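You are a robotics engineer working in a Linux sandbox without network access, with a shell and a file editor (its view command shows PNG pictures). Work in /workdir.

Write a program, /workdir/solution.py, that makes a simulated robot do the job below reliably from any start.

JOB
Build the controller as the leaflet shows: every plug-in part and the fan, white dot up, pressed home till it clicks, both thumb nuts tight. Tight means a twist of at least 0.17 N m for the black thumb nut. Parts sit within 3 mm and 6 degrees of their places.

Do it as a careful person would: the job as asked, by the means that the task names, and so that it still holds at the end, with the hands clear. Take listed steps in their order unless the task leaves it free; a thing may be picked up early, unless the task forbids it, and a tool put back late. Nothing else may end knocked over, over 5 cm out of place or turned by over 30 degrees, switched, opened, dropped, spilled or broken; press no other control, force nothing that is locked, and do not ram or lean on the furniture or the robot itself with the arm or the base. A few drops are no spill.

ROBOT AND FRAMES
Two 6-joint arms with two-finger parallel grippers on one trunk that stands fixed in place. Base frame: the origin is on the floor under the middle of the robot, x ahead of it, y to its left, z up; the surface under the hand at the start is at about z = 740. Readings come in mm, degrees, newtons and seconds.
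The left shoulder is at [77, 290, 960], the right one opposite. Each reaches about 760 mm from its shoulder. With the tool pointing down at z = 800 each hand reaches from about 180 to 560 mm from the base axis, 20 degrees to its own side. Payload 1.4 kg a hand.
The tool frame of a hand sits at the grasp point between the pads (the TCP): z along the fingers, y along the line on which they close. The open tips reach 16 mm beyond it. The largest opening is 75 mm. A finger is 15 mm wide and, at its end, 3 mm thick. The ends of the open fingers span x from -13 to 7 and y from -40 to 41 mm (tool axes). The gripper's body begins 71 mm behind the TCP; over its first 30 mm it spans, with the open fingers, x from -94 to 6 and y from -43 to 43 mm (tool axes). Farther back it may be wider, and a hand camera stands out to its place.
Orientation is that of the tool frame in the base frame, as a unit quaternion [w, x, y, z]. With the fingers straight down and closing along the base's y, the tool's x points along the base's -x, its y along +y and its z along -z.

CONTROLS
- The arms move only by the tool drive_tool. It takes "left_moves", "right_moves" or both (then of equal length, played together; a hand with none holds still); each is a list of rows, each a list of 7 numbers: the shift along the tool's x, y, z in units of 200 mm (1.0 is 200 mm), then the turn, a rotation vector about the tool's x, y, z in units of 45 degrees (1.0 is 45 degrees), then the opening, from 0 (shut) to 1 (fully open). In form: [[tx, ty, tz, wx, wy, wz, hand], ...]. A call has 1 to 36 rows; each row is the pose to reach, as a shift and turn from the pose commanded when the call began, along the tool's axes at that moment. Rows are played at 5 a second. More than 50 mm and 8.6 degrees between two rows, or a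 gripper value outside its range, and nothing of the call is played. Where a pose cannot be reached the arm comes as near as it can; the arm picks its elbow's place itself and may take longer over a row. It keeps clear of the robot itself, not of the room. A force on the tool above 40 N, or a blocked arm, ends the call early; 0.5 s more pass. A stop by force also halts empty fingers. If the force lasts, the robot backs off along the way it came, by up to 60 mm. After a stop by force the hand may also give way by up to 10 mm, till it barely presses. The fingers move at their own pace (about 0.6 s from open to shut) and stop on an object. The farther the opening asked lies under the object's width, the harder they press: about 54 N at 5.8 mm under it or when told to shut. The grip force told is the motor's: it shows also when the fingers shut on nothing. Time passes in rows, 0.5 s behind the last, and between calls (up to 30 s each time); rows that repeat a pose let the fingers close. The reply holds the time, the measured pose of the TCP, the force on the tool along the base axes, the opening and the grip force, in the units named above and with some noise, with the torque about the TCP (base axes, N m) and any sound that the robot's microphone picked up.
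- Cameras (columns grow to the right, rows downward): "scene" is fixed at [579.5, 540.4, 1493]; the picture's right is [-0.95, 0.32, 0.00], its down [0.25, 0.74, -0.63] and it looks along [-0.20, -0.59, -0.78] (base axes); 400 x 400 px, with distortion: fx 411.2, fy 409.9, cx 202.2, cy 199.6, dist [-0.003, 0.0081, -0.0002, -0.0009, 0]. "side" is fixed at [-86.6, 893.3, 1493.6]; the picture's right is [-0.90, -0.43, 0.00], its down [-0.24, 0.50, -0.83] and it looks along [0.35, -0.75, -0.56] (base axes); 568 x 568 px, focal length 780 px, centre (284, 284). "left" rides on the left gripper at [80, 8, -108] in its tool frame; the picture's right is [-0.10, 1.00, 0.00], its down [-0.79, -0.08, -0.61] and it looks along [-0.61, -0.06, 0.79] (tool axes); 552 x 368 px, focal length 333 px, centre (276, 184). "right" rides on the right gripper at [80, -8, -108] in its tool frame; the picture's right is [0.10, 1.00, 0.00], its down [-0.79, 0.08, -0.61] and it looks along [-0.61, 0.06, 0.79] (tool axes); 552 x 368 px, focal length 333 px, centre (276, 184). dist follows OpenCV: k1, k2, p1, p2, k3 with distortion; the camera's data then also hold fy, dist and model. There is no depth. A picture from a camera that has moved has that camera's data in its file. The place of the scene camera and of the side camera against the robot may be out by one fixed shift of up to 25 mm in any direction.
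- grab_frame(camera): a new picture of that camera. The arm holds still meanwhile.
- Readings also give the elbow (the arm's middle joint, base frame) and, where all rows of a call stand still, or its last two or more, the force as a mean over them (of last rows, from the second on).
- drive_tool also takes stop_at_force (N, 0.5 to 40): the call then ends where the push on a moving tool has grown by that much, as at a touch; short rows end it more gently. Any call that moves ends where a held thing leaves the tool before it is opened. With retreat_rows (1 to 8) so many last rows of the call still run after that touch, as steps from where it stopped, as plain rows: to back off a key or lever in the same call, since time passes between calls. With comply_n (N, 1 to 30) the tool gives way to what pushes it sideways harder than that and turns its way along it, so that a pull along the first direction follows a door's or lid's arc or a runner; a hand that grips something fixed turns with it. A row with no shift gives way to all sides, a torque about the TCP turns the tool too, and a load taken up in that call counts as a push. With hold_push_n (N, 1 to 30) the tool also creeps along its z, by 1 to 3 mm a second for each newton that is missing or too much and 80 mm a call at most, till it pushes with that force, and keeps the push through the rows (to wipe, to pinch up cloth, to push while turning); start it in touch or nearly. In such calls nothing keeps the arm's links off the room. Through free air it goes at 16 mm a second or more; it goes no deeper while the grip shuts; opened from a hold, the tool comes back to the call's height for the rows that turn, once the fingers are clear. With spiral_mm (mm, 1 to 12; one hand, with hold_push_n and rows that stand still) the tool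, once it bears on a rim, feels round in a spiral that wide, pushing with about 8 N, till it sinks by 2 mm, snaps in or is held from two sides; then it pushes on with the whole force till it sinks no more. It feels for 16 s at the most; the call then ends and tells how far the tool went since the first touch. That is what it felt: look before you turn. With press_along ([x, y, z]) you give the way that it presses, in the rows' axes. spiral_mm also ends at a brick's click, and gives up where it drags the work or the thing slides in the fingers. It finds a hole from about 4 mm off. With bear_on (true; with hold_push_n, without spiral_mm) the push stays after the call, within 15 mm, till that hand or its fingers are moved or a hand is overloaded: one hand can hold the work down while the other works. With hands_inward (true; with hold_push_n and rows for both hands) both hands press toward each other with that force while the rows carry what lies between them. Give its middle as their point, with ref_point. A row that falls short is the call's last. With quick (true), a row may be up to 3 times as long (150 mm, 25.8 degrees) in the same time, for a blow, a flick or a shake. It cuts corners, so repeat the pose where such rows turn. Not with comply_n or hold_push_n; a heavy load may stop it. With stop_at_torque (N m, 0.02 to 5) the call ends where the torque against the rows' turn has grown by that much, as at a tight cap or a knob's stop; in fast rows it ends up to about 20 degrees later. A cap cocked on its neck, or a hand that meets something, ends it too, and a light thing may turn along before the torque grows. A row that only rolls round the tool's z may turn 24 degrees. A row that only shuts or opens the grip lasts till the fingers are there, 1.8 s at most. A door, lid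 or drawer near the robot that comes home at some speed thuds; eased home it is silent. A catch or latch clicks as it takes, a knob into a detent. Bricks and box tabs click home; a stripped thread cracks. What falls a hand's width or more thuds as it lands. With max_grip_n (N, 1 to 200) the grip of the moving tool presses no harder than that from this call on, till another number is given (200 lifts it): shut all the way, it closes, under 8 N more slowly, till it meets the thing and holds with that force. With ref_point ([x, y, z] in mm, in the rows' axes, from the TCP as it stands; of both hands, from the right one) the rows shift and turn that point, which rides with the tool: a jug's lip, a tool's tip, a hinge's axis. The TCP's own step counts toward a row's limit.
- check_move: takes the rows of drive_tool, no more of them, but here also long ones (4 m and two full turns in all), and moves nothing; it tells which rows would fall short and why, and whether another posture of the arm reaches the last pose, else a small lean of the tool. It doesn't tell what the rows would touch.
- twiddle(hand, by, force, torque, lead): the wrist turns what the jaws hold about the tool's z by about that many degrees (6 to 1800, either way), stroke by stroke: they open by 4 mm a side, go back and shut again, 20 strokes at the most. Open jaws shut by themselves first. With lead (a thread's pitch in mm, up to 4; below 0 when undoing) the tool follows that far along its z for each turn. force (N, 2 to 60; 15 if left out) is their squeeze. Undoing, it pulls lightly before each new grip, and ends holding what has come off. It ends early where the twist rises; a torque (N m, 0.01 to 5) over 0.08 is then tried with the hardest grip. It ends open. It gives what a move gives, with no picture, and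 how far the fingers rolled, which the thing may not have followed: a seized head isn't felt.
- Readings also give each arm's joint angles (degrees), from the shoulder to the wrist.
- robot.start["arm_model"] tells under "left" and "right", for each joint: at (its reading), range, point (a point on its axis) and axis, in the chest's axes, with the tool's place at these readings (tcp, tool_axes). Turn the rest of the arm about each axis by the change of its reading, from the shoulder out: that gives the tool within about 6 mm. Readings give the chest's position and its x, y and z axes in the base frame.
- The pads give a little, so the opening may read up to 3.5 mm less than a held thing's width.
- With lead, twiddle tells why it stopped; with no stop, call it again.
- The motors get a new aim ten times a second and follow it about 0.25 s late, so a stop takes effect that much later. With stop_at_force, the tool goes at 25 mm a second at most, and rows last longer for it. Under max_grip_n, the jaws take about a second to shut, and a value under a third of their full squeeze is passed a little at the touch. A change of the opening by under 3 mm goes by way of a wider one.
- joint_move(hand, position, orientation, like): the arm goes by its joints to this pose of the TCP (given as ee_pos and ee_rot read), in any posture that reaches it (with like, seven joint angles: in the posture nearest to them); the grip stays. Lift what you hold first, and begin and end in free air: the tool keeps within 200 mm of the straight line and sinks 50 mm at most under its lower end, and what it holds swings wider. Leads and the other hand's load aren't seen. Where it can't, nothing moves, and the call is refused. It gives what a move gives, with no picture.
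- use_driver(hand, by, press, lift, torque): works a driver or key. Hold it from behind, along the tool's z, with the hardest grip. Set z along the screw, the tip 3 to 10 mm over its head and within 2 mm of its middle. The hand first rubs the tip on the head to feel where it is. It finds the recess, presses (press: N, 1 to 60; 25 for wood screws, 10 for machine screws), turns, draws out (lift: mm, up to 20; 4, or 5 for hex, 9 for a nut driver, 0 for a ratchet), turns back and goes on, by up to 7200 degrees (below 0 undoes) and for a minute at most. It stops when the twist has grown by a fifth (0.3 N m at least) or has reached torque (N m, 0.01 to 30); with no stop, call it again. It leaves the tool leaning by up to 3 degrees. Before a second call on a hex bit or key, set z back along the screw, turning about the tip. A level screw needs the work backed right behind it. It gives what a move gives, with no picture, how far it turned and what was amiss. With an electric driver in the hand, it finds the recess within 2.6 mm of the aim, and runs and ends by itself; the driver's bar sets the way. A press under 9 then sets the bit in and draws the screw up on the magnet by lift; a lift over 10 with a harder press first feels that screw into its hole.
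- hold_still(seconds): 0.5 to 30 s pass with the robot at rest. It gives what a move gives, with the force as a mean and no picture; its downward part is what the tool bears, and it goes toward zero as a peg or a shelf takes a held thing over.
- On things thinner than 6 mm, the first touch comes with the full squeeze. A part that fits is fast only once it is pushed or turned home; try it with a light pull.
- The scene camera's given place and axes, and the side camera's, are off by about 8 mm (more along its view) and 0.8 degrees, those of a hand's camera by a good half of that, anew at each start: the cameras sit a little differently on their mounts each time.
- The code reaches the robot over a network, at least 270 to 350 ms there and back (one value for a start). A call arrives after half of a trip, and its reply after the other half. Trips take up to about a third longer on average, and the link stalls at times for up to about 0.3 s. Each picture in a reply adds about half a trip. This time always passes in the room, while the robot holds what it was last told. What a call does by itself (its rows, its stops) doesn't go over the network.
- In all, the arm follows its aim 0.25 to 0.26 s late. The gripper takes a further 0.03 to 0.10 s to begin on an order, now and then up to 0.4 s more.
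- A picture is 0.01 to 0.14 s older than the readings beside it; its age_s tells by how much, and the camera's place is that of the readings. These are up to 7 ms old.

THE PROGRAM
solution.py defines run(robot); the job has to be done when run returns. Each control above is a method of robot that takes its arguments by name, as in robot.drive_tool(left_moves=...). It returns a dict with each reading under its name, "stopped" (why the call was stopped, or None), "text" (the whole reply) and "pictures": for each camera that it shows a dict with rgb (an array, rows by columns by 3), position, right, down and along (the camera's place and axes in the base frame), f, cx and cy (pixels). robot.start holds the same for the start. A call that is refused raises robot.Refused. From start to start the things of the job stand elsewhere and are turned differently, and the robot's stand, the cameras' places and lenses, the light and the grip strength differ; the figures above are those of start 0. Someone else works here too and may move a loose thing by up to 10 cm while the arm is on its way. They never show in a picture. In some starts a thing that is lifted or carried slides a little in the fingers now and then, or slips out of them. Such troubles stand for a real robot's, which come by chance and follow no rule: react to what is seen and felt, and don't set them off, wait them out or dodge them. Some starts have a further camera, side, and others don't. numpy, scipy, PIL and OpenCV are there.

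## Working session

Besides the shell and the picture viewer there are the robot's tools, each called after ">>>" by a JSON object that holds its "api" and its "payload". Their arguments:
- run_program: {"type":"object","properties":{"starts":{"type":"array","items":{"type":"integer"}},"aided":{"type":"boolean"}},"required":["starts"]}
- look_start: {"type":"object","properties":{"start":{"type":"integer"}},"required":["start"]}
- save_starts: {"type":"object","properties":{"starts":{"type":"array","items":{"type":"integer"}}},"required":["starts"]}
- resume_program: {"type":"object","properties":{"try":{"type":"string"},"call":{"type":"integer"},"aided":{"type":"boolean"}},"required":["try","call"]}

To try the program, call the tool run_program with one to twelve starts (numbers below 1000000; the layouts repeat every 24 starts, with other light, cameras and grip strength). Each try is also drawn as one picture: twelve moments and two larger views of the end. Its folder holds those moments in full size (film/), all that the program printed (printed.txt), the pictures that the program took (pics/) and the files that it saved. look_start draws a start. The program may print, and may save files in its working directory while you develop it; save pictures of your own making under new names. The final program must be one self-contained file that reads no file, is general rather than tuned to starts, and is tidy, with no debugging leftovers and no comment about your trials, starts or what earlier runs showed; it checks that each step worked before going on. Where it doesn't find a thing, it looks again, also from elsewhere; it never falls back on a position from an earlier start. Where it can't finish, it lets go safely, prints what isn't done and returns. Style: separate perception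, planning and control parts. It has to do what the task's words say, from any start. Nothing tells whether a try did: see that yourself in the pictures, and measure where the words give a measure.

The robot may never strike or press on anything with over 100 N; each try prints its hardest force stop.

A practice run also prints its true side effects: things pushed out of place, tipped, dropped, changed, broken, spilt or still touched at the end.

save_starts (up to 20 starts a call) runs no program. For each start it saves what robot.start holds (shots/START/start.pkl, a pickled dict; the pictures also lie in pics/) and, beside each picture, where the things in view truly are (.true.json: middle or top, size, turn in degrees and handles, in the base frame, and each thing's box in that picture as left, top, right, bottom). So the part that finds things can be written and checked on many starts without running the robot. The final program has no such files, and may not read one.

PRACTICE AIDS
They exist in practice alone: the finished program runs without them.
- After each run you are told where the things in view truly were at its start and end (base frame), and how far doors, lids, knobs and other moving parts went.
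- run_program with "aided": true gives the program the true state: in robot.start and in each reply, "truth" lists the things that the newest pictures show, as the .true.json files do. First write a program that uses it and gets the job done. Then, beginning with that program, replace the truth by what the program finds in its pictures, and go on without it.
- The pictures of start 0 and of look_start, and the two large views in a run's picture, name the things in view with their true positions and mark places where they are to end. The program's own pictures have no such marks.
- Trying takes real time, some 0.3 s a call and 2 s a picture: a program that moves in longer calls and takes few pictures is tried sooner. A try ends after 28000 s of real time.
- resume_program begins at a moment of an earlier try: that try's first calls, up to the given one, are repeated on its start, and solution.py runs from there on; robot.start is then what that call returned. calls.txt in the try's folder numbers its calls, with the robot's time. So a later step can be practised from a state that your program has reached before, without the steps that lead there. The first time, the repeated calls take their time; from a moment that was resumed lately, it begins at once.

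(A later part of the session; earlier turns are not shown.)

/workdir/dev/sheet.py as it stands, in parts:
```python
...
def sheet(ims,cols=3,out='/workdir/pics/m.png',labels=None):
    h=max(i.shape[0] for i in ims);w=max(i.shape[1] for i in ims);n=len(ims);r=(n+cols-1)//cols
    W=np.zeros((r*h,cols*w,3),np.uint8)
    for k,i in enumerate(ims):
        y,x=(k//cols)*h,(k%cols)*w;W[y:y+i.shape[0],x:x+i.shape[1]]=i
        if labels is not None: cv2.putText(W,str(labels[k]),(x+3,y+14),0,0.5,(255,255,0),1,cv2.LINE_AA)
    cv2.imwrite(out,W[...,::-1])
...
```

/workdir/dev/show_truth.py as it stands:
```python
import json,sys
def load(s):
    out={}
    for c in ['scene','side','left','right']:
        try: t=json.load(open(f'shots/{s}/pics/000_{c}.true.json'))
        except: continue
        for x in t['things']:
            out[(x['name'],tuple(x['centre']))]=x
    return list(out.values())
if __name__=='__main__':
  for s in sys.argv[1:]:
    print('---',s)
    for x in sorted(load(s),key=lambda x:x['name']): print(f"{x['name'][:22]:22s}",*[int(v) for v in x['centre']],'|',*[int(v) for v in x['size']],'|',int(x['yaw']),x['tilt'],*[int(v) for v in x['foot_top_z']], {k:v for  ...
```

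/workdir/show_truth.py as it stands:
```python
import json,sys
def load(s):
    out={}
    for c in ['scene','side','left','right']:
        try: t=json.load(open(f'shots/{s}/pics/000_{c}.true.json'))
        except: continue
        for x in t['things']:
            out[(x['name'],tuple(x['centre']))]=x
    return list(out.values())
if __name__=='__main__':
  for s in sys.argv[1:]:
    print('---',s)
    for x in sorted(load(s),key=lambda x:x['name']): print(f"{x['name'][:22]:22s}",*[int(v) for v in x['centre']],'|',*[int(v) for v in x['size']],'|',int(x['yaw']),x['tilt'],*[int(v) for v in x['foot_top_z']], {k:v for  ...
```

```bash
cd /workdir/dev; cat base0.py lib.py sheet.py m13.py m14.py m15.py m16.py
```

```text
import numpy as np, pickle, time, cv2
from scipy.spatial.transform import Rotation as Rot
np.set_printoptions(precision=2,suppress=True,linewidth=160)
def rot(v): return cv2.Rodrigues(np.radians(np.asarray(v,float)))[0]
def rx(a): return rot([a,0,0])
def ry(a): return rot([0,a,0])
def rz(a): return rot([0,0,a])
def rotvec(R): return Rot.from_matrix(R).as_rotvec(degrees=True)
def pose(R=None,p=(0,0,0)):
    T=np.eye(4); T[:3,3]=p
    if R is not None: T[:3,:3]=R
    return T
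def inv(T): return pose(T[:3,:3].T,-T[:3,:3].T@T[:3,3])
def Rq(q): return Rot.from_quat([q[1],q[2],q[3],q[0]]).as_matrix()
DOWN=np.diag([-1.,1,-1])
SIDE={'left':1,'right':-1}
REF=np.array([0,0,90,90,90,0.])
LO=np.array([-148,-88,2,-88,2,-118.]);HI=np.array([173,118,175,88,178,118.])
def fk(h,q,frames=False):
    s=SIDE[h];d=np.asarray(q)-REF
    F=[]
    T=pose(rz(-s*d[0]),[60,300*s,960]);F.append(T)
    T=T@pose(ry(d[1]),[20,0,0]);F.append(T)
    T=T@pose(ry(d[2]),[0,0,264]);F.append(T)
    T=T@pose(ry(d[3]),[245,0,60]);F.append(T)
    T=T@pose(rx(s*d[4]),[0,0,-74]);F.append(T)
    T=T@pose(rz(s*d[5]));F.append(T)
    T=T@pose(DOWN,[-44,0,-166.3])
    return (T,F) if frames else T
def ik(h,T):
    s=SIDE[h];W=T[:3,3]+T[:3,:3]@[-44,0,-166.3]-[60,300*s,960]
    az=np.degrees(np.arctan2(W[1],W[0]));M=rz(-az)@T[:3,:3]@DOWN
    b=np.degrees(np.arcsin(-M[1,2]));a=np.degrees(np.arctan2(M[0,2],M[2,2]));c=np.degrees(np.arctan2(M[1,0],M[1,1]))
    u=np.hypot(W[0],W[1])-20+74*np.sin(np.radians(a));v=W[2]+74*np.cos(np.radians(a))
    L1,L2=264,np.hypot(245,60);D=np.hypot(u,v)
    if D>L1+L2-0.5 or D<30: return None
    q2=np.degrees(np.arctan2(u,v)-np.arccos((L1*L1+D*D-L2*L2)/(2*L1*D)))
    bend=180-np.degrees(np.arccos((L1*L1+L2*L2-D*D)/(2*L1*L2)))
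    d3=bend-np.degrees(np.arctan2(245,60))
    q=np.array([-s*az,q2,90+d3,90+a-q2-d3,90+s*b,s*c])
    return q if (q>=LO).all() and (q<=HI).all() else None
def camT(p): 
    R=np.array([p['right'],p['down'],p['along']]).T;u,_,v=np.linalg.svd(R)
    return pose(u@v,p['position'])
def mount(h):
    s=SIDE[h];al=np.array([-.6095,-.0595*s,.7905]);al/=np.linalg.norm(al);r=np.array([-al[1]/al[0],1,0]);r/=np.linalg.norm(r)
    return pose(np.array([r,np.cross(al,r),al]).T,[79.7,7.8*s,-107.8])
class Bot:
    def __init__(s,robot):
        s.r=robot;s.last=robot.start;s.log=[];s.op={'left':1.,'right':1.}
        s.cmd={h:s.read(h) for h in SIDE}
    def read(s,h): return pose(Rq(s.last[h+'_ee_rot']),s.last[h+'_ee_pos'])
    def q(s,h): return np.delete(s.last[h+'_joint angles'],2)
    def rows(s,h,Ts,op=None,**kw):
        if op is not None: s.op[h]=op
        for i in range(0,len(Ts),36):
            B=inv(s.cmd[h]);rows=[]
            for T in Ts[i:i+36]:
                D=B@T;rows.append([float(v) for v in [*(D[:3,3]/200),*(rotvec(D[:3,:3])/45),s.op[h]]])
            s.last=s.r.drive_tool(**{h+'_moves':rows},**kw)
            s.cmd[h]=T
            if s.last['stopped']:
                print('STOP',s.last['stopped']);s.cmd[h]=s.read(h);break
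        return s.last
    def go(s,h,T,op=None):
        q0=ik(h,s.cmd[h]);q1=ik(h,T)
        if q1 is None: print('unreachable',h,T[:3,3]);return None
        if q0 is None: q0=s.q(h)
        n=1
        while True:
            Ts=[fk(h,q0+(q1-q0)*k/n) for k in range(n+1)]
            if all(np.linalg.norm(a[:3,3]-b[:3,3])<40 and np.linalg.norm(rotvec(a[:3,:3].T@b[:3,:3]))<8 for a,b in zip(Ts,Ts[1:])): break
            n+=1
        return s.rows(h,Ts[1:]+[Ts[-1]],op)
    def line(s,h,T,op=None,step=30,**kw):
        A=s.cmd[h];w=rotvec(A[:3,:3].T@T[:3,:3]);d=T[:3,3]-A[:3,3]
        n=int(max(np.linalg.norm(d)/step,np.linalg.norm(w)/7))+1
        return s.rows(h,[pose(A[:3,:3]@rot(w*k/n),A[:3,3]+d*k/n) for k in range(1,n+1)],op,**kw)
    def snap(s,c,tag=''):
        r=s.r.grab_frame(camera=c);p=r['pictures'][c]
        s.log.append(dict(cam=c,tag=tag,pic=p,truth=r.get('truth'),q={h:s.q(h) for h in SIDE},T={h:s.read(h) for h in SIDE},cmd=dict(s.cmd),w={h:s.last[h+'_grip_width'] for h in SIDE},F={h:s.last[h+'_wrist_force'] for h in SIDE}))
        return p
    def save(s): pickle.dump(s.log,open('log.pkl','wb'))
def view_pose(h,target,dist,tilt,yaw,ahead=0):
    """tool pose whose camera sees target at the given distance, `ahead` degrees above the picture's centre"""
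    R=rz(yaw)@ry(-tilt)@DOWN;M=mount(h)
    ray=M[:3,:3]@[0,-np.sin(np.radians(ahead)),np.cos(np.radians(ahead))]
    return pose(R,np.asarray(target)-R@(M[:3,3]+ray*dist))
import glob,sys,pickle,time
for _f in sorted(glob.glob('/workdir/dev/src/*.py')): exec(compile(open(_f).read(),_f,'exec'))
from sheet import sheet
np.set_printoptions(precision=2,suppress=True,linewidth=170)
def camT(p):
    R=np.array([p['right'],p['down'],p['along']]).T;u,_,v=np.linalg.svd(R)
    return pose(u@v,p['position'])
def zoom(pic,outs,Xs,s=3,pad=12,bb=None,gamma=.7,size=None):
    ats=[o.locate(X)[1] for o,X in zip(outs,Xs)]
    if bb is None:
        al=np.vstack(ats);lo=np.maximum(al.min(0)-pad,0).astype(int);hi=np.minimum(al.max(0)+pad,[551,367]).astype(int)
    else: lo,hi=np.array(bb[:2]).astype(int).clip(0),np.array(bb[2:]).astype(int)
    im=(255*(pic.rgb[lo[1]:hi[1],lo[0]:hi[0]].clip(0,255)/255)**gamma).astype(np.uint8)
    if size: s=min(size[0]/im.shape[1],size[1]/im.shape[0])
    im=cv2.resize(im,None,fx=s,fy=s,interpolation=cv2.INTER_CUBIC)
    for o,X,at in zip(outs,Xs,ats):
        e=np.abs(o.misfit(X)[0]) if hasattr(o,'found') else np.zeros(len(at));t=o.trust if hasattr(o,'found') else np.ones(len(at))
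        for p,ee,tt in zip(at,e,t):
            cv2.circle(im,tuple(int(v) for v in ((p-lo+.5)*s-.5)*16),16,(255,255,0) if ee<.6 and tt>.1 else (255,0,0),-1,cv2.LINE_AA,4)
    return im
import sys,pickle,cv2,numpy as np
def sheet(ims,cols=3,out='/workdir/pics/m.png',labels=None):
    h=max(i.shape[0] for i in ims);w=max(i.shape[1] for i in ims);n=len(ims);r=(n+cols-1)//cols
    W=np.zeros((r*h,cols*w,3),np.uint8)
    for k,i in enumerate(ims):
        y,x=(k//cols)*h,(k%cols)*w;W[y:y+i.shape[0],x:x+i.shape[1]]=i
        if labels is not None: cv2.putText(W,str(labels[k]),(x+3,y+14),0,0.5,(255,255,0),1,cv2.LINE_AA)
    cv2.imwrite(out,W[...,::-1])
if __name__=='__main__':
    L=pickle.load(open(sys.argv[1]+'/log.pkl','rb'));ids=[int(a) for a in sys.argv[3:]]
    s=float(sys.argv[2])
    sheet([cv2.resize(L[i]['pic']['rgb'],None,fx=s,fy=s,interpolation=cv2.INTER_CUBIC) for i in ids],max(1,int(1700/552/s)),labels=[f"{i} {L[i]['tag']}" for i in ids])
from m8 import *
import m11,m12
fp=dict(xa=6.5,xb=7.2,za=16,zb=-10,ia=0.1,ib=.7,ic=1.7,ta=2.8,tb=7.2,tc=22,ba=-4,bb=-30,bc=-74)
def fingers(p,w):
    s=[]
    for e in(1,-1):
        R=[[(x0,e*(w/2+yi),z),(x1,e*(w/2+yi),z),(x1,e*(w/2+yo),z),(x0,e*(w/2+yo),z)] for x0,x1,yi,yo,z in((p['ba'],p['xa'],p['ia'],p['ta'],p['za']),(p['bb'],p['xb'],p['ib'],p['tb'],p['zb']),(p['bc'],p['xb']+1,p['ic'],p['tc'],-47))]
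        s+=[Solid(a,b,BLACK) for a,b in zip(R,R[1:])]
    return Shape(s)
def coarse(P,S,X0):
    o=Outline(P,S,X0,spacing=4,margin=.5);pts,at,n=o.locate(X0)
    g=np.array(list(itertools.product(np.arange(-12,12.1,1),np.arange(-10,10.1,.7),np.arange(-12,12.1,1))))
    grey=np.log(cv2.GaussianBlur(P.rgb.mean(2),(0,0),1)+20);w=np.where(o.points[:,2]>5,2,1)
    u=P.project(pts[None]+(g@X0[:3,:3].T)[:,None])
    sc=(np.clip(sample(grey,u+2*n)-sample(grey,u-2*n),-.1,.35)*w).sum(1)
    return X0@shift(*g[sc.argmax()])
if __name__=='__main__':
    L=pickle.load(open('runs/008_start3/log.pkl','rb'));X0=inv(camera_mount('left'))
    own=[l for l in L if l['tag']=='own'];print([l['w']['left'] for l in own])
    for l in own: l['P']=Picture(l['pic']);l['P'].free[235:]=0
    X=coarse(own[-1]['P'],fingers(fp,75),X0)
    free=[k for k in fp if k not in('xa','za','xb','bc')]
    for r in(4,3,2,2,2,2):
        Hs=np.diag([.03]*3+[30]*3+[1]*len(free));gs=np.zeros(len(Hs));gs[:6]=-Hs[:6,:6]@twist(inv(X0)@X)
        for l in own:
            w_=l['w']['left'];S=fingers(fp,w_);D=[]
            for k in free:
                p=dict(fp);p[k]+=.01;D.append((fingers(p,w_).corners-S.corners)/.01)
            D=np.array(D);o=Outline(l['P'],S,X,spacing=1.,margin=.5);o.search(X,r);e,J=o.misfit(X);a,b=S.edges[o.edge,0],S.edges[o.edge,1]
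            dP=D[:,a]*(1-o.share)[None,:,None]+D[:,b]*o.share[None,:,None];J=np.c_[J,(dP*J[None,:,:3]).sum(2).T];w=o.trust/(1+(e/(r/2))**2)**2
            Hs+=(J*w[:,None]).T@J;gs-=(J*w[:,None]).T@e;l['s']=o.support(X)
        d=np.linalg.solve(Hs,gs);X=X@untwist(d[:6])
        for k,x in zip(free,d[6:]): fp[k]+=x
    print(twist(inv(X0)@X),{k:round(float(x),2) for k,x in fp.items()},[round(l['s'],2) for l in own])
    S=fingers(fp,75);T=[];SS=[]
    for s in range(24):
        st=pickle.load(open(f'shots/{s}/start.pkl','rb'))
        for h in HANDS:
            P=Picture(st['pictures'][h]);P.free[235:]=0;X0=inv(camera_mount(h))
            X,H,o=fit_shape(P,S,coarse(P,S,X0),np.diag([9,9,9,.03,.03,.03]),reaches=(3,2,2),spacing=1.5);T.append(twist(inv(X0)@X));SS.append(o.support(X))
    T=np.array(T);print(np.array(SS));print(T[::2].mean(0),T[1::2].mean(0),T.std(0));print(T[6:8],T[26:28],T[36])
    pickle.dump(fp,open('dev/fingers.pkl','wb'))
from m8 import *
def plug(l,w,h): return box(0,0,l,w,0,h,BLACK)
def block(p,c): return Shape([plug(p['pl'],p['pw'],p['ph']),box(0,0,p['l'],p['w'],p['ph'],p['h'],c)])
def driver(p): return Shape([plug(p['pl'],p['pw'],p['ph']),box(0,0,p['l'],p['w'],p['ph'],p['ph']+p['t'],PURPLE)]+[box(0,k*p['s'],p['fl'],p['ft'],p['ph']+p['t'],p['h'],PURPLE) for k in range(-2,3)])
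def proc(p): return Shape([plug(p['pl'],p['pw'],p['ph']),box(0,0,p['l'],p['w'],p['ph'],p['ph']+p['t'],BLUE),box(p['sx'],0,p['sl'],p['sw'],p['ph']+p['t'],p['h'],METAL),box(p['ux'],0,p['ul'],p['uw'],p['ph']+p['t'],p['uh'],METAL)])
def spacer(p): return Shape([rod(0,0,p['d'],0,p['h'],WHITE,20),rod(0,0,p['i'],p['h'],p['h']+.02,HOLE,12)])
def nut(p): return Shape([rod(0,0,p['d'],0,p['h'],BLACK,24)])
def fan(p): return Shape([box(0,0,p['l'],p['l'],0,p['h'],BLACK),rod(0,0,p['d'],p['h'],p['h']+.02,WHITE,16)])
def multi2(vs,S,O,cov,creases=True):
    best=None
    for dx,dy in itertools.product((-2,0,2),repeat=2):
        T=shift(dx,dy)@O;K=np.linalg.inv(cov)
        for r in(6,4,2,2):
            os=[Outline(v['P'],S,inv(v['C'])@T,spacing=1.5,creases=creases) for v in vs]
            for o,v in zip(os,vs): o.search(inv(v['C'])@T,r)
            for sc in(r,r/2):
                Hg=[o.equations(inv(v['C'])@T,sc) for o,v in zip(os,vs)]
                T=T@untwist(np.linalg.solve(sum(h for h,g in Hg)+K,sum(g for h,g in Hg)-K@twist(inv(O)@T)))
        sc=np.mean([o.support(inv(v['C'])@T,1.2) for o,v in zip(os,vs)])
        if best is None or sc>best[0]: best=(sc,T)
    return best[1]
if __name__=='__main__':
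    L=loadpics('007_start18');x=pickle.load(open('dev/cal18.pkl','rb'))
    for l in L:
        if l['cam']=='left': l['C']=cam_model('left',l['q']['left'],x)
    L6=getpics('006_start3');L13=getpics('006_start13');cal=pickle.load(open('dev/cal0.pkl','rb'))
    for LL,r in((L6,'006_start3'),(L13,'006_start13')):
        for l in LL: l['C']=cam_model(l['cam'],l['q'][l['cam']],cal[r,l['cam']])
    tg=lambda LL,t:[l for l in LL if l['tag']==t]
    jobs=[('proc',proc,dict(pl=42,pw=8,ph=6.5,l=52,w=22,t=1.6,sx=6,sl=30,sw=16,h=17.4,ux=-19,ul=11,uw=11,uh=16),['l','w','sx','sl','sw','h','ux','ul','uw','uh'],[(L[11:14],flat(628,199,740,-95))]),
     ('driver',driver,dict(pl=8,pw=16,ph=6.5,l=16,w=22,t=1.6,s=4,fl=13,ft=1.6,h=19.6),['pl','pw','ph','l','w','s','fl','ft','h'],[(L[14:17],flat(355,70,749,-144)),(L[17:20],flat(598,51,759.6,5)@pose(rx(180)))]),
     ('relay',lambda p:block(p,YELLOW),dict(pl=13,pw=9,ph=6.5,l=19,w=16,h=22),['l','w','h'],[(L[20:23],flat(556,175,749,5))]),
     ('term',lambda p:block(p,ORANGE),dict(pl=12,pw=8,ph=6.5,l=16,w=13,h=21.6),['pl','pw','ph','l','w','h'],[(L[23:26],flat(501,194,755.5,94)@pose(rx(90))@shift(0,0,-10.8)),(L[23:26],flat(501,194,755.5,94)@pose(rx(-90))@shift(0,0,-10.8))]),
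     ('spacer',spacer,dict(d=14,h=44,i=7),['d','i'],[(L[26:29],flat(307,201,749,0))]),
     ('nut',nut,dict(d=24.5,h=14),['d','h'],[(tg(L6,'nut'),flat(411,-193,749,0)),(tg(L13,'nut'),flat(461,-363,749,0))]),
     ('fan',fan,dict(l=40,h=20,d=15),['h','d'],[(tg(L6,'fan'),flat(244,-126,740,107)),(tg(L13,'fan'),flat(240,-213,740,-148))])]
    ims=[]
    for name,build,par,free,sets in jobs:
        V=[]
        for vs,O in sets:
            if name=='driver' and O[2,2]>0 and np.hypot(*(vs[0]['P'].project(apply(inv(vs[0]['C']),O[:3,3]))-[276,115]))>60: O=flat(317,151,749,136)
            T=multi2(vs,build(par),O,np.diag([9,9,9,1,1,4.]),name!='driver')
            W=[dict(P=v['P'],X=inv(v['C'])@T,cov=np.diag([.3,.3,.3,.1,.1,.5])) for v in vs]
            s=[]
            for v in W: o=Outline(v['P'],build(par),v['X']);o.search(v['X'],3);s.append(o.support(v['X'],1.2))
            print(name,twist(inv(O)@T),np.round(s,2))
            if np.mean(s)>.4: V+=W
        if V: fit_dims(build,par,free,V,5,creases=name not in('driver',));ims+=[zoom(v['P'],[v['o']],[v['X']],size=(270,270),pad=6) for v in (V[0],V[-1])]
    sheet(ims,6)
from m8 import *
from m13 import coarse
LM=dict(board=(board_shape(),shift(32,140,9.6)),base=(base_shape(),shift(0,0,6.8)),holders=(holders_shape(),shift(-205,100,0)),bridge=(bridge_shape(),shift(236,-34,11)))
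OUT={}
for run,c in(('005_start0',(411,-73)),('006_start3',(361,-23)),('006_start13',(361,-73)),('007_start18',(361,-73))):
    L=loadpics(run);M=flat(*c,749,-90)
    for h in HANDS:
        Lh=[l for l in L if l['cam']==h]
        if len(Lh)<8: continue
        p=dict(Lh[0]['pic']);p['rgb']=np.percentile([l['pic']['rgb'] for l in Lh],75,axis=0);P=Picture(p);P.free[235:]=0;S=finger_shape(75)
        F,_,o=fit_shape(P,S,coarse(P,S,inv(camera_mount(h))),np.diag([9,9,9,.01,.01,.01]),reaches=(3,2,2),spacing=1.5)
        x=autocal(L,h,M);D=[]
        for l in Lh:
            C=cam_model(h,l['q'][h],x);C0=C;K=np.linalg.inv(np.diag([25,25,25,1,1,1.]));Hs=None
            for r in(8,5,3,2,2):
                os=[(n,Outline(l['P'],S,inv(C)@M@o,[(S2,inv(C)@M@o2) for n2,(S2,o2) in LM.items() if n2=='base' and n!='base']),M@o) for n,(S,o) in LM.items()]
                os=[(n,o,O) for n,o,O in os if len(o.points)>30]
                for n,o,O in os: o.search(inv(C)@O,r)
                for sc in(r,r/2,r/3):
                    Hs=np.zeros((6,6));g=np.zeros(6)
                    for n,o,O in os:
                        H,b=o.equations(inv(C)@O,sc);A=-adjoint(inv(O)@C);Hs+=A.T@H@A;g+=A.T@b
                    C=C@untwist(np.linalg.solve(Hs+K,g-K@twist(inv(C0)@C)))
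            sup={n:round(o.support(inv(C)@O),2) for n,o,O in os}
            if os and max(sup.values())>.6: D.append(dict(q=l['q'][h],C=C,H=Hs,sup=sup,f=l['f']))
        OUT[run,h]=(F,D);print(run,h,len(D),len(Lh),{n:np.median([d['sup'][n] for d in D if n in d['sup']]) for n in LM})
pickle.dump(OUT,open('dev/cams.pkl','wb'))
from lib import *
OUT=pickle.load(open('dev/cams.pkl','rb'))
def torque(h,q):
    F=link_frames(h,q);A=joint_axes(h)
    ms=[(1,[0,0,132],1.5),(2,[122,0,50],1.0),(3,[20,0,-50],.45),(4,[0,0,-20],.4),(5,[0,0,-70],.7)]
    t=np.zeros(6)
    for k,c,m in ms:
        p=apply(F[k],c)
        for j in range(k+1): t[j]+=np.cross(p-F[j][:3,3],[0,0,-9.81*m])@(F[j][:3,:3]@A[j])/1000
    return t
def jac(h,q,C):
    F=link_frames(h,q);return np.array([adjoint(inv(C)@F[j])@np.r_[0,0,0,joint_axes(h)[j]] for j in range(6)]).T
def feats(h,d,which):
    q=d['q'];C=tool_pose(h,q)@d['M'];J=jac(h,q,C);F=link_frames(h,q);t=torque(h,q);qq=(q-d['qm'])*RAD
    B={'o':(J,[2.]*6),'m':(np.eye(6),[1.5]*3+[.3]*3),'w':(adjoint(inv(C))[:,:3],[.5]*3),'g':(J*t,[.2,.1,.2,.5,.5,.5]),'l':(J*qq,[1.]*6),'q':(J*qq**2,[1.]*6),'s':(J*np.tanh(t/.1),[.2]*6),
       'b':(adjoint(inv(C)@shift(60,300*SIDE[h],920)),[2.]*3+[.5]*3),'k':(np.hstack([adjoint(inv(C)@F[j]) for j in range(5)]),([1.]*3+[.3]*3)*5),
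       'G':(np.hstack([adjoint(inv(C)@F[j])[:,3:]*(F[j][:3,:3].T@np.cross(F[5][:3,3]-F[j][:3,3],[0,0,-1]))/300 for j in (0,1,2)]),[.5]*9)}
    return np.hstack([B[k][0] for k in which]),np.concatenate([B[k][1] for k in which]),J
if __name__=='__main__':
  for which in('omw','omwg','omwl','omwlq','omws','omwb','omwk','omwG','omwgl','omwglk'):
    tot=[];loo=[];xs=[]
    for (run,h),(F,D) in OUT.items():
        qm=np.mean([d['q'] for d in D],0);A=[];y=[];Cv=[]
        for d in D:
            d['M']=inv(F);d['qm']=qm;a,pr,J=feats(h,d,which);A.append(a)
            Cv.append(np.linalg.inv(d['H']/1.+np.eye(6)*1e-3)+J@J.T*.1**2+np.diag([.2]*3+[.03]*3)**2)
        x=np.zeros(len(pr));y=[]
        # linearise about the offset solution
        o=np.zeros(6)
        for it in range(2):
            y=[twist(inv(tool_pose(h,d['q']+o)@d['M'])@d['C'])+a[:,:6]@o for d,a in zip(D,A)]
            N=np.diag(1/pr**2)+sum(a.T@np.linalg.solve(c,a) for a,c in zip(A,Cv));b=sum(a.T@np.linalg.solve(c,v) for a,c,v in zip(A,Cv,y));x=np.linalg.solve(N,b);o=x[:6]
        xs.append(x)
        for a,c,v,d in zip(A,Cv,y,D):
            xl=np.linalg.solve(N-a.T@np.linalg.solve(c,a),b-a.T@np.linalg.solve(c,v));e=v-a@xl
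            tot.append(e@np.linalg.solve(c,e))
            if np.linalg.eigvalsh(d['H'])[0]>5: loo.append(adjoint(inv(F))@e)
    print(which,'chi2',np.median(tot).round(1),np.mean(tot).round(1),'loo rms at TCP',np.sqrt(np.mean(np.square(loo),0)),len(loo))
    if which in('omwg','omwl'): print(np.array(xs)[:,np.r_[0:9,15:21]])
```

```bash
cd /workdir/dev; cat m4.py m5.py m6.py m8.py t4.py; python3 ../show_truth.py 0
```

```text
from lib import *
from m2 import fit_rect
def getpics(run):
    L=pickle.load(open(f'/workdir/runs/{run}/log.pkl','rb'));M={h:np.load(f'/workdir/dev/mask_{run}_{h}.npy').astype(np.float32) for h in HANDS}
    for l in L:
        l['P']=Picture(l['pic']);l['P'].free=M[l['cam']];l['C0']=camT(l['pic'])
    return L
def fit_dims(build,par,free,views,iters=3,reach=2,creases=False,pri=None,verbose=True,others=lambda v:()):
    """views: dicts with P, X, optional prior covariance; joint fit of dims and poses"""
    for it in range(iters):
        S=build(par);D=[]
        for k in free:
            p=dict(par);p[k]+=0.01;D.append((build(p).corners-S.corners)/0.01)
        D=np.array(D);Ht=np.eye(len(free))*1.0;gt=np.zeros(len(free));E=[]
        for v in views:
            cov=v.get('cov',np.diag([400.]*3+[25.]*3))
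            X0=v.get('X0',v['X'])
            X,H,o=fit_shape(v['P'],S,v['X'],cov,others(v),reaches=(reach,reach),creases=creases,spacing=2);v['X']=X;v['o']=o;v['H']=H
            e,J=o.misfit(X);a,b=S.edges[o.edge,0],S.edges[o.edge,1]
            dP=D[:,a]*(1-o.share)[None,:,None]+D[:,b]*o.share[None,:,None]
            Jp=(dP*J[None,:,:3]).sum(2).T;w=o.trust/(1+(e/.7)**2)**2
            A=(J*w[:,None]).T@J+np.linalg.inv(cov);B=(J*w[:,None]).T@Jp;Ai=np.linalg.inv(A)
            Ht+=(Jp*w[:,None]).T@Jp-B.T@Ai@B;gt+=-(Jp*w[:,None]).T@e+B.T@Ai@((J*w[:,None]).T@e);E.append(e[o.trust>.3])
        d=np.linalg.solve(Ht,gt)
        for k,x in zip(free,d): par[k]+=x
        E=np.concatenate(E)
    if verbose: print('med',np.median(np.abs(E)).round(3),'mean',np.median(E).round(3),len(E),{k:round(float(par[k]),2) for k in free})
    return par
SK=dict(d1=(-66,-31,'d'),d2=(-30,-31,'d'),d3=(6,-31,'d'),t1=(44,-35,'t'),t2=(80,-35,'t'),f=(54,2.5,'f'),r=(52,36,'r'),p=(-44,34.5,'p'))
bp=dict(L=204,W=112,T=1.6,h=7,w=2.4,fun=2.4,dl=13,dw=21.5,tl=17.5,tw=13.5,fl=19,fw=9.5,rl=18,rw=14,pl=47.5,pw=13,hx=92,hy=6,hd=7,sx=10,sy=12,sl=26,sw=26,sh=20)
for k,v in SK.items(): bp[k+'x'],bp[k+'y']=v[:2]
def board(p):
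    s=[box(0,0,p['L'],p['W'],-p['T'],0,GREEN),box(p['sx'],p['sy'],p['sl'],p['sw'],0,p['sh'],METAL)]
    for k,v in SK.items(): s+=walls(p[k+'x'],p[k+'y'],p[v[2]+'l'],p[v[2]+'w'],p['w'],0,p['h'],BLACK,p['fun'])
    s+=[rod(e*p['hx'],p['hy'],p['hd'],0,.02,HOLE,12) for e in(1,-1)]
    return Shape(s)
if __name__=='__main__':
    V=[];S=board(bp)
    for run,c in(('005_start0',[551,-105]),('006_start3',[501,-55]),('006_start13',[501,-105])):
        L=getpics(run);O=flat(*c,758.6,-90)
        for i,l in enumerate(L):
            if l['tag']!='board': continue
            P=l['P'];t=time.time()
            best=None
            for dx in(-14,0,14):
              for dy in(-14,0,14):
                X=inv(l['C0'])@O@shift(dx,dy);o=Outline(P,S,X,spacing=5);o.search(X,12)
                X,H,o=fit_shape(P,S,X,np.diag([100,100,36,4,4,4.]),reaches=(14,9,5,3),spacing=5)
                if best is None or o.support(X,1.2)>best[0]: best=(o.support(X,1.2),X)
            X,H,o=fit_shape(P,S,best[1],np.diag([400.]*3+[25.]*3),reaches=(3,2))
            print(run,i,l['cam'],round(o.support(X),2),len(o.points),twist(inv(l['C0'])@O@inv(X)),round(time.time()-t,1))
            if o.support(X)>.5: V.append(dict(P=P,X=X,run=run,i=i))
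    free=[k for k in bp if k not in('L','W')]
    fit_dims(board,bp,free,V,5)
    pickle.dump((bp,[(v['run'],v['i'],v['X'],v['H']) for v in V]),open('dev/board.pkl','wb'))
    sheet([zoom(v['P'],[v['o']],[v['X']],size=(820,480)) for v in (V[0],V[8])],2)
from m4 import *
from m1 import ortho
from m2 import grid
def cam_model(h,q,x): return tool_pose(h,q+x[:6])@camera_mount(h)@untwist(x[6:12])
def calib(h,obs,pr=np.r_[[2.]*6,[2.5]*3,[.3]*3]):
    def res(x):
        r=[x/pr]
        for q,O,X,H in obs:
            e=twist(inv(X)@inv(cam_model(h,q,x))@O)
            Cv=np.linalg.inv(H/0.5+np.eye(6)*1e-3)+np.diag([.3]*3+[.1]*3)**2
            r.append(np.linalg.cholesky(np.linalg.inv(Cv)).T@e)
        return np.concatenate(r)
    return least_squares(res,np.zeros(12),loss='soft_l1').x
RUNS=(('005_start0',[551,-105]),('006_start3',[501,-55]),('006_start13',[501,-105]))
if __name__=='__main__':
    bp,B=pickle.load(open('dev/board.pkl','rb'));out={}
    for run,c in RUNS[1:]:
        L=getpics(run);O=flat(*c,758.6,-90)
        for h in HANDS:
            obs=[(L[i]['q'][h],O,X,H) for r,i,X,H in B if r==run and L[i]['cam']==h]
            x=calib(h,obs);out[run,h]=x
            E=np.array([twist(inv(X)@inv(cam_model(h,q,x))@O) for q,O,X,H in obs])
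            print(run,h,x,'rms',np.sqrt((E**2).mean(0)))
    pickle.dump(out,open('dev/cal0.pkl','wb'))
    run='006_start3';L=getpics(run);O=flat(361,-23,749,-90);ims=[]
    for i,z in((12,6),(14,6)):
        C=cam_model('right',L[i]['q']['right'],out[run,'right'])
        ims.append(grid(ortho(L[i]['pic']['rgb'],C,O,z,(120,75),3.4),(120,75),3.4))
    i=20;C=cam_model('right',L[i]['q']['right'],out[run,'right']);ims.append(grid(ortho(L[i]['pic']['rgb'],C,flat(327,-259,757,-90),3,(120,45),3.4),(120,45),3.4))
    for i in [k for k,l in enumerate(L) if l['tag']=='holders'][:3]:
        C=cam_model('left',L[i]['q']['left'],out[run,'left']);ims.append(grid(ortho(L[i]['pic']['rgb'],C,flat(411,177,749,-90),6,(135,150),3),(135,150),3))
    a=ims[:3];h=max(i.shape[1] for i in a)
    ims=[np.vstack([a[0],a[2]]),ims[3]]
    sheet(ims,2)
from m5 import *
ap=dict(L=216,W=126,T=6.5,sw=6,sx=88,sy=47,sd=8,sh=9.5,px=92,py=6,pd=11.5,ph=9.5,rd=6,rh=71,st=0.8,sb=5,so=.1,sl=216)
def base(p):
    s=[box(0,0,p['L'],p['W'],-p['T'],0,GREY),box(0,-p['W']/2+p['sw']/2-p['so'],p['sl']+.1,p['sw'],-p['sb'],p['st'],YELLOW)]
    s+=[rod(i*p['sx'],j*p['sy'],p['sd'],0,p['sh'],METAL,6,30) for i in(-1,0,1) for j in(1,-1)]
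    for i in(1,-1): s+=[rod(i*p['px'],p['py'],p['pd'],0,p['ph'],METAL,6,30),rod(i*p['px'],p['py'],p['rd'],p['ph'],p['rh'],METAL,12)]
    return Shape(s)
gp=dict(L=204,W=50,T=3,hx=92,hd=7,cd=34,fl=46,fw=2.5,fh=6,fun=.5)
def bridge(p):
    return Shape([box(0,0,p['L'],p['W'],-p['T'],0,WHITE),rod(0,0,p['cd'],0,.02,OTHER,24)]+[rod(e*p['hx'],0,p['hd'],0,.02,HOLE,12) for e in(1,-1)]+walls(0,0,p['fl'],p['fl'],p['fw'],0,p['fh'],WHITE,p['fun']))
HO=dict(a=(-255,40,31.5,21.5),b=(-205,40,29.5,25.5),c=(-155,40,29.5,25.5),d=(-255,100,26,34),e=(-205,100,26,34),f=(-155,100,26,34),g=(-225,154,60,26),h=(-150,154,30,28))
hp=dict(H=6,w=8.5,fun=.5)
for k,v in HO.items():
    for n,x in zip('xylw',v): hp[k+n]=x
def holders(p): return Shape(sum([walls(p[k+'x'],p[k+'y'],p[k+'l'],p[k+'w'],p['w'],0,p['H'],BLACK,p['fun']) for k in HO],[]))
def multi(P,S,X0,cov,span=8,**k):
    best=None
    for dx in(-span,0,span):
        for dy in(-span,0,span):
            X,H,o=fit_shape(P,S,X0@shift(dx,dy),cov,reaches=(9,5,3,2),spacing=4,**k)
            sc=o.support(X)*min(len(o.points),100)
            if best is None or sc>best[0]: best=(sc,X)
    return fit_shape(P,S,best[1],np.diag([400.]*3+[25.]*3),reaches=(2,2),**k)
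if __name__=='__main__':
    cal=pickle.load(open('dev/cal0.pkl','rb'));out={};ims=[]
    for name,build,par,fix,off in(('base',base,ap,('L','W'),(0,0,6.5)),('bridge',bridge,gp,('L','W'),(236,-34,11)),('holders',holders,hp,('dx','dy','fx','fy'),(0,0,0))):
        V=[];S=build(par)
        for run,c in RUNS[1:]:
            L=getpics(run);O=flat(c[0]-140,c[1]+32,749,-90)@shift(*off)
            for i,l in enumerate(L):
                if l['tag']!=name: continue
                h=l['cam'];X=inv(cam_model(h,l['q'][h],cal[run,h]))@O
                X,H,o=multi(l['P'],S,X,np.diag([25,25,9,.3,.3,.5]))
                print(round(o.support(X),2),end=' ')
                if o.support(X)>.3: V.append(dict(P=l['P'],X=X,run=run,i=i))
        print()
        fit_dims(build,par,[k for k in par if k not in fix],V,3,reach=3);fit_dims(build,par,[k for k in par if k not in fix],V,3)
        out[name]=(par,[(v['run'],v['i'],v['X'],v['H']) for v in V])
        ims+=[zoom(v['P'],[v['o']],[v['X']],size=(800,400)) for v in (V[1],V[-2]) if name!='bridge']
    pickle.dump(out,open('dev/others.pkl','wb'));sheet(ims,2)
from m6 import *
import json,os
from show_truth import load
def loadpics(run,masks=True):
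    L=[]
    for f in sorted(glob.glob(f'/workdir/runs/{run}/pics/*.png')):
        h=f.split('_')[-1][:-4]
        if h not in HANDS: continue
        p=json.load(open(f[:-3]+'json'));p['rgb']=cv2.imread(f)[...,::-1].copy();C=camT(p)
        L.append(dict(cam=h,pic=p,P=Picture(p),C0=C,q={h:joints_for(h,C@inv(camera_mount(h)))},f=os.path.basename(f)))
    for h in HANDS:
        A=np.array([l['pic']['rgb'] for l in L if l['cam']==h]).astype(np.float32)
        m=(A.max(3).max(0)<110)|(np.percentile(A.mean(3),80,axis=0)<75)
        m=cv2.morphologyEx(m.astype(np.uint8),cv2.MORPH_OPEN,np.ones((3,3)));m[300:]=1
        for l in L:
            if l['cam']==h: l['P'].free=(1-cv2.dilate(m,np.ones((7,7)))).astype(np.float32)
    return L
bp,_=pickle.load(open('dev/board.pkl','rb'));OT=pickle.load(open('dev/others.pkl','rb'))
SH=dict(board=(board(bp),shift(32,140,9.6)),base=(base(OT['base'][0]),shift(0,0,6.5)),holders=(holders(OT['holders'][0]),shift()))
def autocal(L,h,M):
  x=np.zeros(12)
  for rnd in range(2):
    obs=[]
    for l in L:
      if l['cam']!=h: continue
      for tag,(S,o) in SH.items():
        X=inv(cam_model(h,l['q'][h],x))@M@o
        if len(Outline(l['P'],S,X).points)<280: continue
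        X,H,ol=multi(l['P'],S,X,np.diag([100,100,36,4,4,4.]),span=12) if len(obs)<4 and rnd==0 else fit_shape(l['P'],S,X,np.diag([16,16,9,1,1,1.]))
        if ol.support(X)>.6:
            obs.append((l['q'][h],M@o,X,H))
            if len(obs)<6 and rnd==0: x=calib(h,obs)
    x=calib(h,obs)
  print(len(obs),x);return x
if __name__=='__main__':
  L=loadpics('007_start18');h='left';x=autocal(L,h,flat(361,-73,749,-90));pickle.dump(x,open('dev/cal18.pkl','wb'))
  ims=[];lab=[]
  for i,l in enumerate(L):
    if l['cam']!=h or i<11: continue
    C=cam_model(h,l['q'][h],x);T=[y for y in load(18) if max(y['size'])<60];us=np.array([l['P'].project(apply(inv(C),y['centre'])) for y in T]);k=np.hypot(*(us-[276,115]).T).argmin();u=us[k];n=T[k]['name']
    r=64 if 'proc' in n or 'spac' in n else 34
    im=cv2.getRectSubPix(l['pic']['rgb'],(2*r,2*r),tuple(np.round(u)+.5));ims.append(cv2.resize((255*(im/255.)**.75).astype(np.uint8),(270,270),interpolation=cv2.INTER_CUBIC));lab.append(f"{i} {n[:6]}{T[k]['tilt']}")
  sheet(ims,6,labels=lab)
def run(robot):
    b=Bot(robot);t0=time.time()
    rng=np.random.default_rng(int(robot.start['left_ee_pos'][0]))
    tr={}
    for x in robot.start['truth']: tr.setdefault(x['name'],[]).append(x)
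    def ok(h,T,zmin):
        q=ik(h,T)
        if q is None or q[2]<28 or q[3]>84 or T[2,3]<zmin or abs(q[5])>112: return False
        for p in([-94,43,-71],[-94,-43,-71],[105,20,-108],[105,-20,-108],[0,40,16],[0,-40,16]):
            w=(T@[*p,1])[:3]
            if w[2]<zmin-16 or w[0]>base[0]+225+(w[2]-740)*0.6: return False
        return True
    def views(h,t,n,dist,zmin,tag,tilts=(-30,35)):
        got=0
        for k in range(3000):
            T=view_pose(h,t,rng.uniform(*dist),rng.uniform(*tilts),rng.uniform(-150,150),rng.uniform(5,18))
            if ok(h,T,zmin):
                c=b.cmd[h].copy()
                if c[2,3]<860:
                    c[2,3]=860
                    if ik(h,c) is not None: b.line(h,c)
                u=T.copy();u[2,3]=max(u[2,3],860)
                if ik(h,u) is None: continue
                b.go(h,u);
                if u[2,3]>T[2,3]: b.line(h,T)
                b.snap(h,tag);got+=1
                if got==n: return
        print('only',got,tag)
    base=tr['grey controller base'][0]['centre'];board=tr['green main board'][0]['centre']
    b.go('right',pose(DOWN,[250,-450,1000]))
    views('left',board,2,(220,300),850,'board')
    views('left',[base[0]+80,base[1]+220,750],2,(220,300),850,'holders')
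    b.go('left',pose(DOWN,[300,200,950]))
    if base[1]>-100 and base[0]<400:
        T=view_pose('left',board,260,12,-30,10)
        for d in np.r_[np.eye(6),-np.eye(6)]:
            q=ik('left',T)
            b.go('left',fk('left',q+4*d));b.go('left',T);b.snap('left','repeat')
        b.go('left',pose(DOWN,[300,250,950]))
        for op in(.75,.5,.25,0,1):
            b.rows('left',[b.cmd['left']]*4,op);b.snap('left','own')
        for yaw,tilt in((0,0),(90,0),(-90,0),(45,0)):
            b.go('right',pose(rz(yaw)@DOWN,[330,-100,1000]))
            for t,y,z in((45,-90,1030),(60,-80,1090)):
                if b.go('left',view_pose('left',[330,-100,z],330,t,y,10)): b.snap('left','gripper')
    b.save()
--- 0
```

View /workdir/start0/pics/000_scene.png

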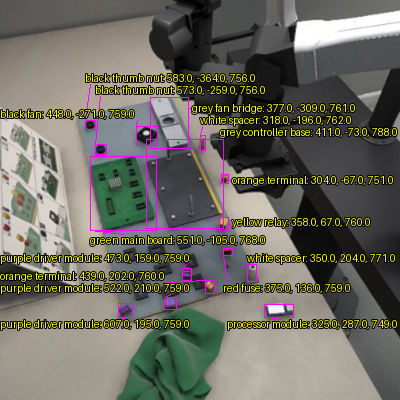

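```bash
cd /workdir; python3 show_truth.py 0 | head -30; time python3 dev/m15.py 2>&1 | tail -20
```

```text
--- 0
black fan              448 -271 759 | 40 40 20 | 37 0 749 769 
black thumb nut        573 -259 756 | 25 25 14 | -153 0 749 763 
black thumb nut        583 -364 756 | 25 25 14 | 148 0 749 763 
green main board       551 -105 768 | 204 112 22 | -90 0 757 779 
grey controller base   411 -73 788 | 216 126 79 | -90 0 749 828 
grey fan bridge        377 -309 761 | 204 50 9 | -90 0 757 766 
orange terminal        304 -67 751 | 16 13 22 | -30 0 740 761 
orange terminal        439 202 760 | 16 13 22 | 117 0 749 770 
processor module       325 287 749 | 52 22 17 | -14 0 740 757 
purple driver module   522 210 759 | 16 22 20 | 82 0 749 768 
purple driver module   607 195 759 | 16 22 20 | 104 0 749 768 
purple driver module   473 159 759 | 16 22 20 | 160 0 749 768 
red fuse               375 136 759 | 19 6 20 | -20 0 749 768 
white spacer           350 204 771 | 14 14 44 | 10 0 749 793 
white spacer           318 -196 762 | 14 14 44 | 159 0 740 784 
yellow relay           358 67 760 | 19 16 22 | -130 0 749 771 
Traceback (most recent call last):
  File "/workdir/dev/m15.py", line 12, in <module>
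    x=autocal(L,h,M);D=[]
  File "/workdir/dev/m8.py", line 27, in autocal
    X=inv(cam_model(h,l['q'][h],x))@M@o
          ~~~~~~~~~^^^^^^^^^^^^^^^
  File "/workdir/dev/m5.py", line 4, in cam_model
    def cam_model(h,q,x): return tool_pose(h,q+x[:6])@camera_mount(h)@untwist(x[6:12])
                                             ~^~~~~~
TypeError: unsupported operand type(s) for +: 'NoneType' and 'float'
real	0m4.827s
user	0m6.155s
sys	0m0.375s
```

```bash
cd /workdir; sed -i 's/    L=loadpics(run);M=flat/    L=[l for l in loadpics(run) if l["q"][l["cam"]] is not None];M=flat/' dev/m15.py; time python3 dev/m15.py 2>&1 | tail -20; time python3 dev/m16.py
```

```text
15 [ 0.6   0.82 -0.53  0.72  2.61 -0.42  0.83  3.05  0.48  0.33  0.02 -0.03]
005_start0 right 13 13 {'board': np.float64(0.89), 'base': np.float64(0.86), 'holders': np.float64(0.37), 'bridge': np.float64(0.835)}
27 [ 0.11  0.91 -0.3   0.77  2.    0.84  4.19  1.02  2.24  0.08  0.06 -0.06]
006_start3 left 20 20 {'board': np.float64(0.75), 'base': np.float64(0.68), 'holders': np.float64(0.74), 'bridge': np.float64(0.52)}
29 [-1.07  0.07  0.58  0.67 -1.18 -0.9   4.87 -3.82  3.8   0.18 -0.14 -0.28]
006_start3 right 31 31 {'board': np.float64(0.86), 'base': np.float64(0.77), 'holders': np.float64(0.42), 'bridge': np.float64(0.805)}
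22 [ 1.27 -0.69  1.85 -2.94  2.81  3.48  3.14 -0.77  3.37 -0.87 -0.08 -0.24]
006_start13 left 20 20 {'board': np.float64(0.85), 'base': np.float64(0.81), 'holders': np.float64(0.4), 'bridge': np.float64(0.785)}
29 [-0.32 -0.87  1.55 -1.29 -0.21  2.05  1.39 -1.71 -2.04 -0.03  0.08  0.06]
006_start13 right 30 31 {'board': np.float64(0.9), 'base': np.float64(0.8), 'holders': np.float64(0.41), 'bridge': np.float64(0.84)}
21 [ 0.53 -0.75  2.07 -2.26  1.17  0.89  1.46 -2.55  1.16 -0.24  0.02 -0.06]
007_start18 left 25 28 {'board': np.float64(0.84), 'base': np.float64(0.63), 'holders': np.float64(0.84), 'bridge': np.float64(0.8)}
omw chi2 23.9 32.0 loo rms at TCP [1.13 1.47 0.97 0.24 0.27 0.23] 45
omwg chi2 20.9 31.0 loo rms at TCP [1.1  1.36 0.85 0.24 0.25 0.23] 45
[[ 0.6   0.89 -1.39  1.54  2.25 -0.46  0.33  2.63  1.03  0.   -0.03  0.15  0.25  0.19 -0.  ]
 [-0.18 -0.09  0.34  1.24  1.99  0.75 -0.21  1.48  0.06  0.    0.06 -0.11  0.46 -0.06 -0.  ]
 [-0.76 -0.25 -0.08  1.38 -1.49 -0.59  0.13  0.42  1.12  0.    0.03  0.05  0.56  0.07  0.  ]
 [ 0.5  -1.16  0.52 -1.74  2.46  2.74  0.46 -2.13  1.24  0.    0.06 -0.04  0.38  0.48  0.  ]
 [-0.19 -1.12  0.3  -0.75 -0.3   2.06 -0.34  0.79  1.29  0.    0.07  0.03  0.67  0.72  0.  ]
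 [-0.13 -1.14  1.09 -1.78  0.97  0.56 -0.92  0.99  1.12  0.    0.05  0.02  0.02  1.29 -0.  ]]
omwl chi2 22.4 32.1 loo rms at TCP [1.01 1.19 0.93 0.25 0.26 0.26] 45
[[ 0.64  0.76 -1.06  1.83  2.24 -0.41  0.3   2.12  0.94 -0.49 -0.06  0.25 -0.31 -0.4  -0.13]
 [-0.16  0.52 -0.44  1.49  1.98  0.77 -0.23  1.25  0.29  0.25  0.53  0.44 -0.31  0.07 -0.02]
 [-0.76  0.04  0.17  1.5  -1.5  -0.61  0.17  0.48  0.6  -0.21  0.08 -0.22 -0.53 -0.08 -0.08]
 [ 0.48 -0.68  0.44 -1.64  2.44  2.75  0.41 -2.46  1.35  0.33  0.21 -0.3  -0.53 -0.28 -0.04]
 [-0.14 -0.62  0.58 -0.67 -0.34  2.11 -0.35  0.87  0.86  0.15  0.43 -0.2  -0.56 -0.41 -0.07]
 [-0.13 -0.72  1.45 -1.9   0.96  0.57 -0.81  0.76  1.45  0.04  0.19 -0.3  -0.35 -0.85  0.04]]
omwlq chi2 22.5 34.0 loo rms at TCP [1.24 1.25 0.99 0.27 0.29 0.29] 45
omws chi2 22.0 31.4 loo rms at TCP [1.09 1.46 0.99 0.25 0.25 0.23] 45
omwb chi2 17.6 27.1 loo rms at TCP [0.99 1.19 0.77 0.23 0.29 0.19] 45
omwk chi2 22.4 32.9 loo rms at TCP [1.09 1.5  0.82 0.25 0.26 0.23] 45
omwG chi2 23.3 31.7 loo rms at TCP [1.12 1.4  0.88 0.24 0.27 0.23] 45
omwgl chi2 21.8 31.7 loo rms at TCP [1.03 1.14 0.81 0.26 0.26 0.26] 45
omwglk chi2 19.1 32.5 loo rms at TCP [1.01 1.23 0.74 0.26 0.23 0.23] 45
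real	1m34.803s
user	2m3.063s
sys	0m1.337s

real	0m2.690s
user	0m2.816s
sys	0m0.060s
```

```bash
cd /workdir; rm -f pics/m.png; cat > dev/v1.py <<'E'
from lib import *
ims=[]
for s,h in((2,'left'),(5,'left'),(9,'left'),(14,'right'),(21,'left'),(22,'right')):
    st=pickle.load(open(f'shots/{s}/start.pkl','rb'));ims.append(st['pictures'][h]['rgb'])
sheet(ims,3)
E
python3 dev/v1.py
```

```text
(no output)
```

View /workdir/pics/m.png

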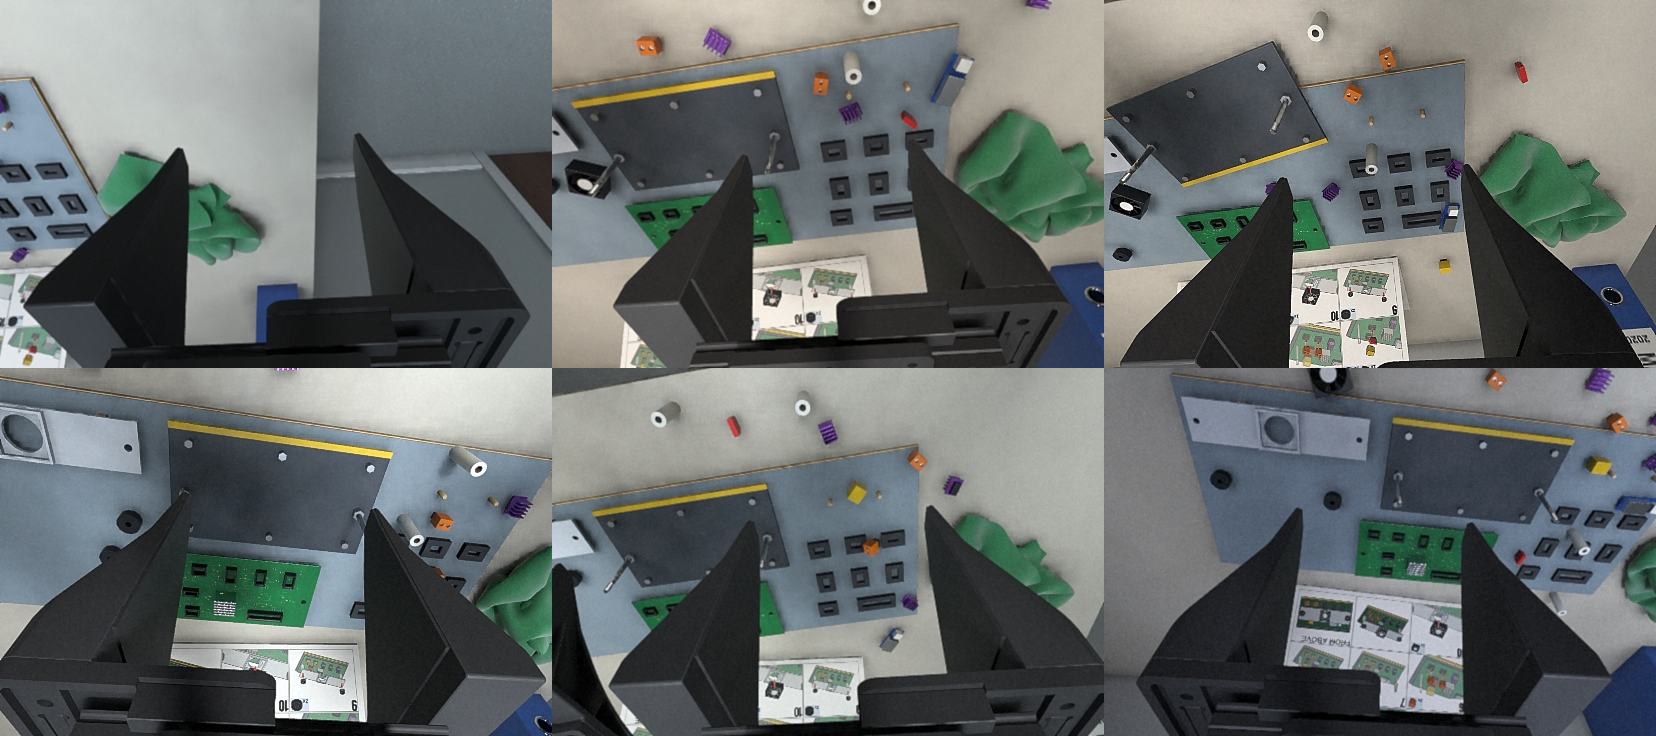

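```bash
cd /workdir; rm -f pics/m.png; cat > dev/v1.py <<'E'
from lib import *
ims=[];lab=[]
import json
for s in range(24):
    st=pickle.load(open(f'shots/{s}/start.pkl','rb'))
    for h in HANDS:
        im=st['pictures'][h]['rgb'];f=im.astype(float)
        m=((f[...,0]>1.45*f[...,1])&(f[...,1]>1.45*f[...,2])&(f[...,0]>110)).astype(np.uint8)
        n,l,stt,c=cv2.connectedComponentsWithStats(cv2.morphologyEx(m,cv2.MORPH_CLOSE,np.ones((5,5))))
        for k in range(1,n):
            if stt[k,4]>230:
                ims.append((stt[k,4],cv2.resize(cv2.getRectSubPix(im,(40,40),tuple(np.round(c[k])+.5)),(160,160),interpolation=cv2.INTER_CUBIC),s))
ims.sort(key=lambda a:-a[0]);ims=ims[:30]
sheet([i[1] for i in ims],10,labels=[i[2] for i in ims])
E
python3 dev/v1.py; ls runs/002_start1/pics runs/004_start0/pics pics | head -60
```

```text
pics:
m.png

runs/002_start1/pics:
000_left.json
000_left.png
000_right.json
000_right.png
000_scene.json
000_scene.png
000_side.json
000_side.png

runs/004_start0/pics:
000_left.json
000_left.png
000_right.json
000_right.png
000_scene.json
000_scene.png
000_side.json
000_side.png
003_right.json
003_right.png
006_right.json
006_right.png
008_right.json
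008_right.png
011_right.json
011_right.png
013_right.json
013_right.png
015_right.json
015_right.png
018_right.json
018_right.png
020_right.json
020_right.png
```

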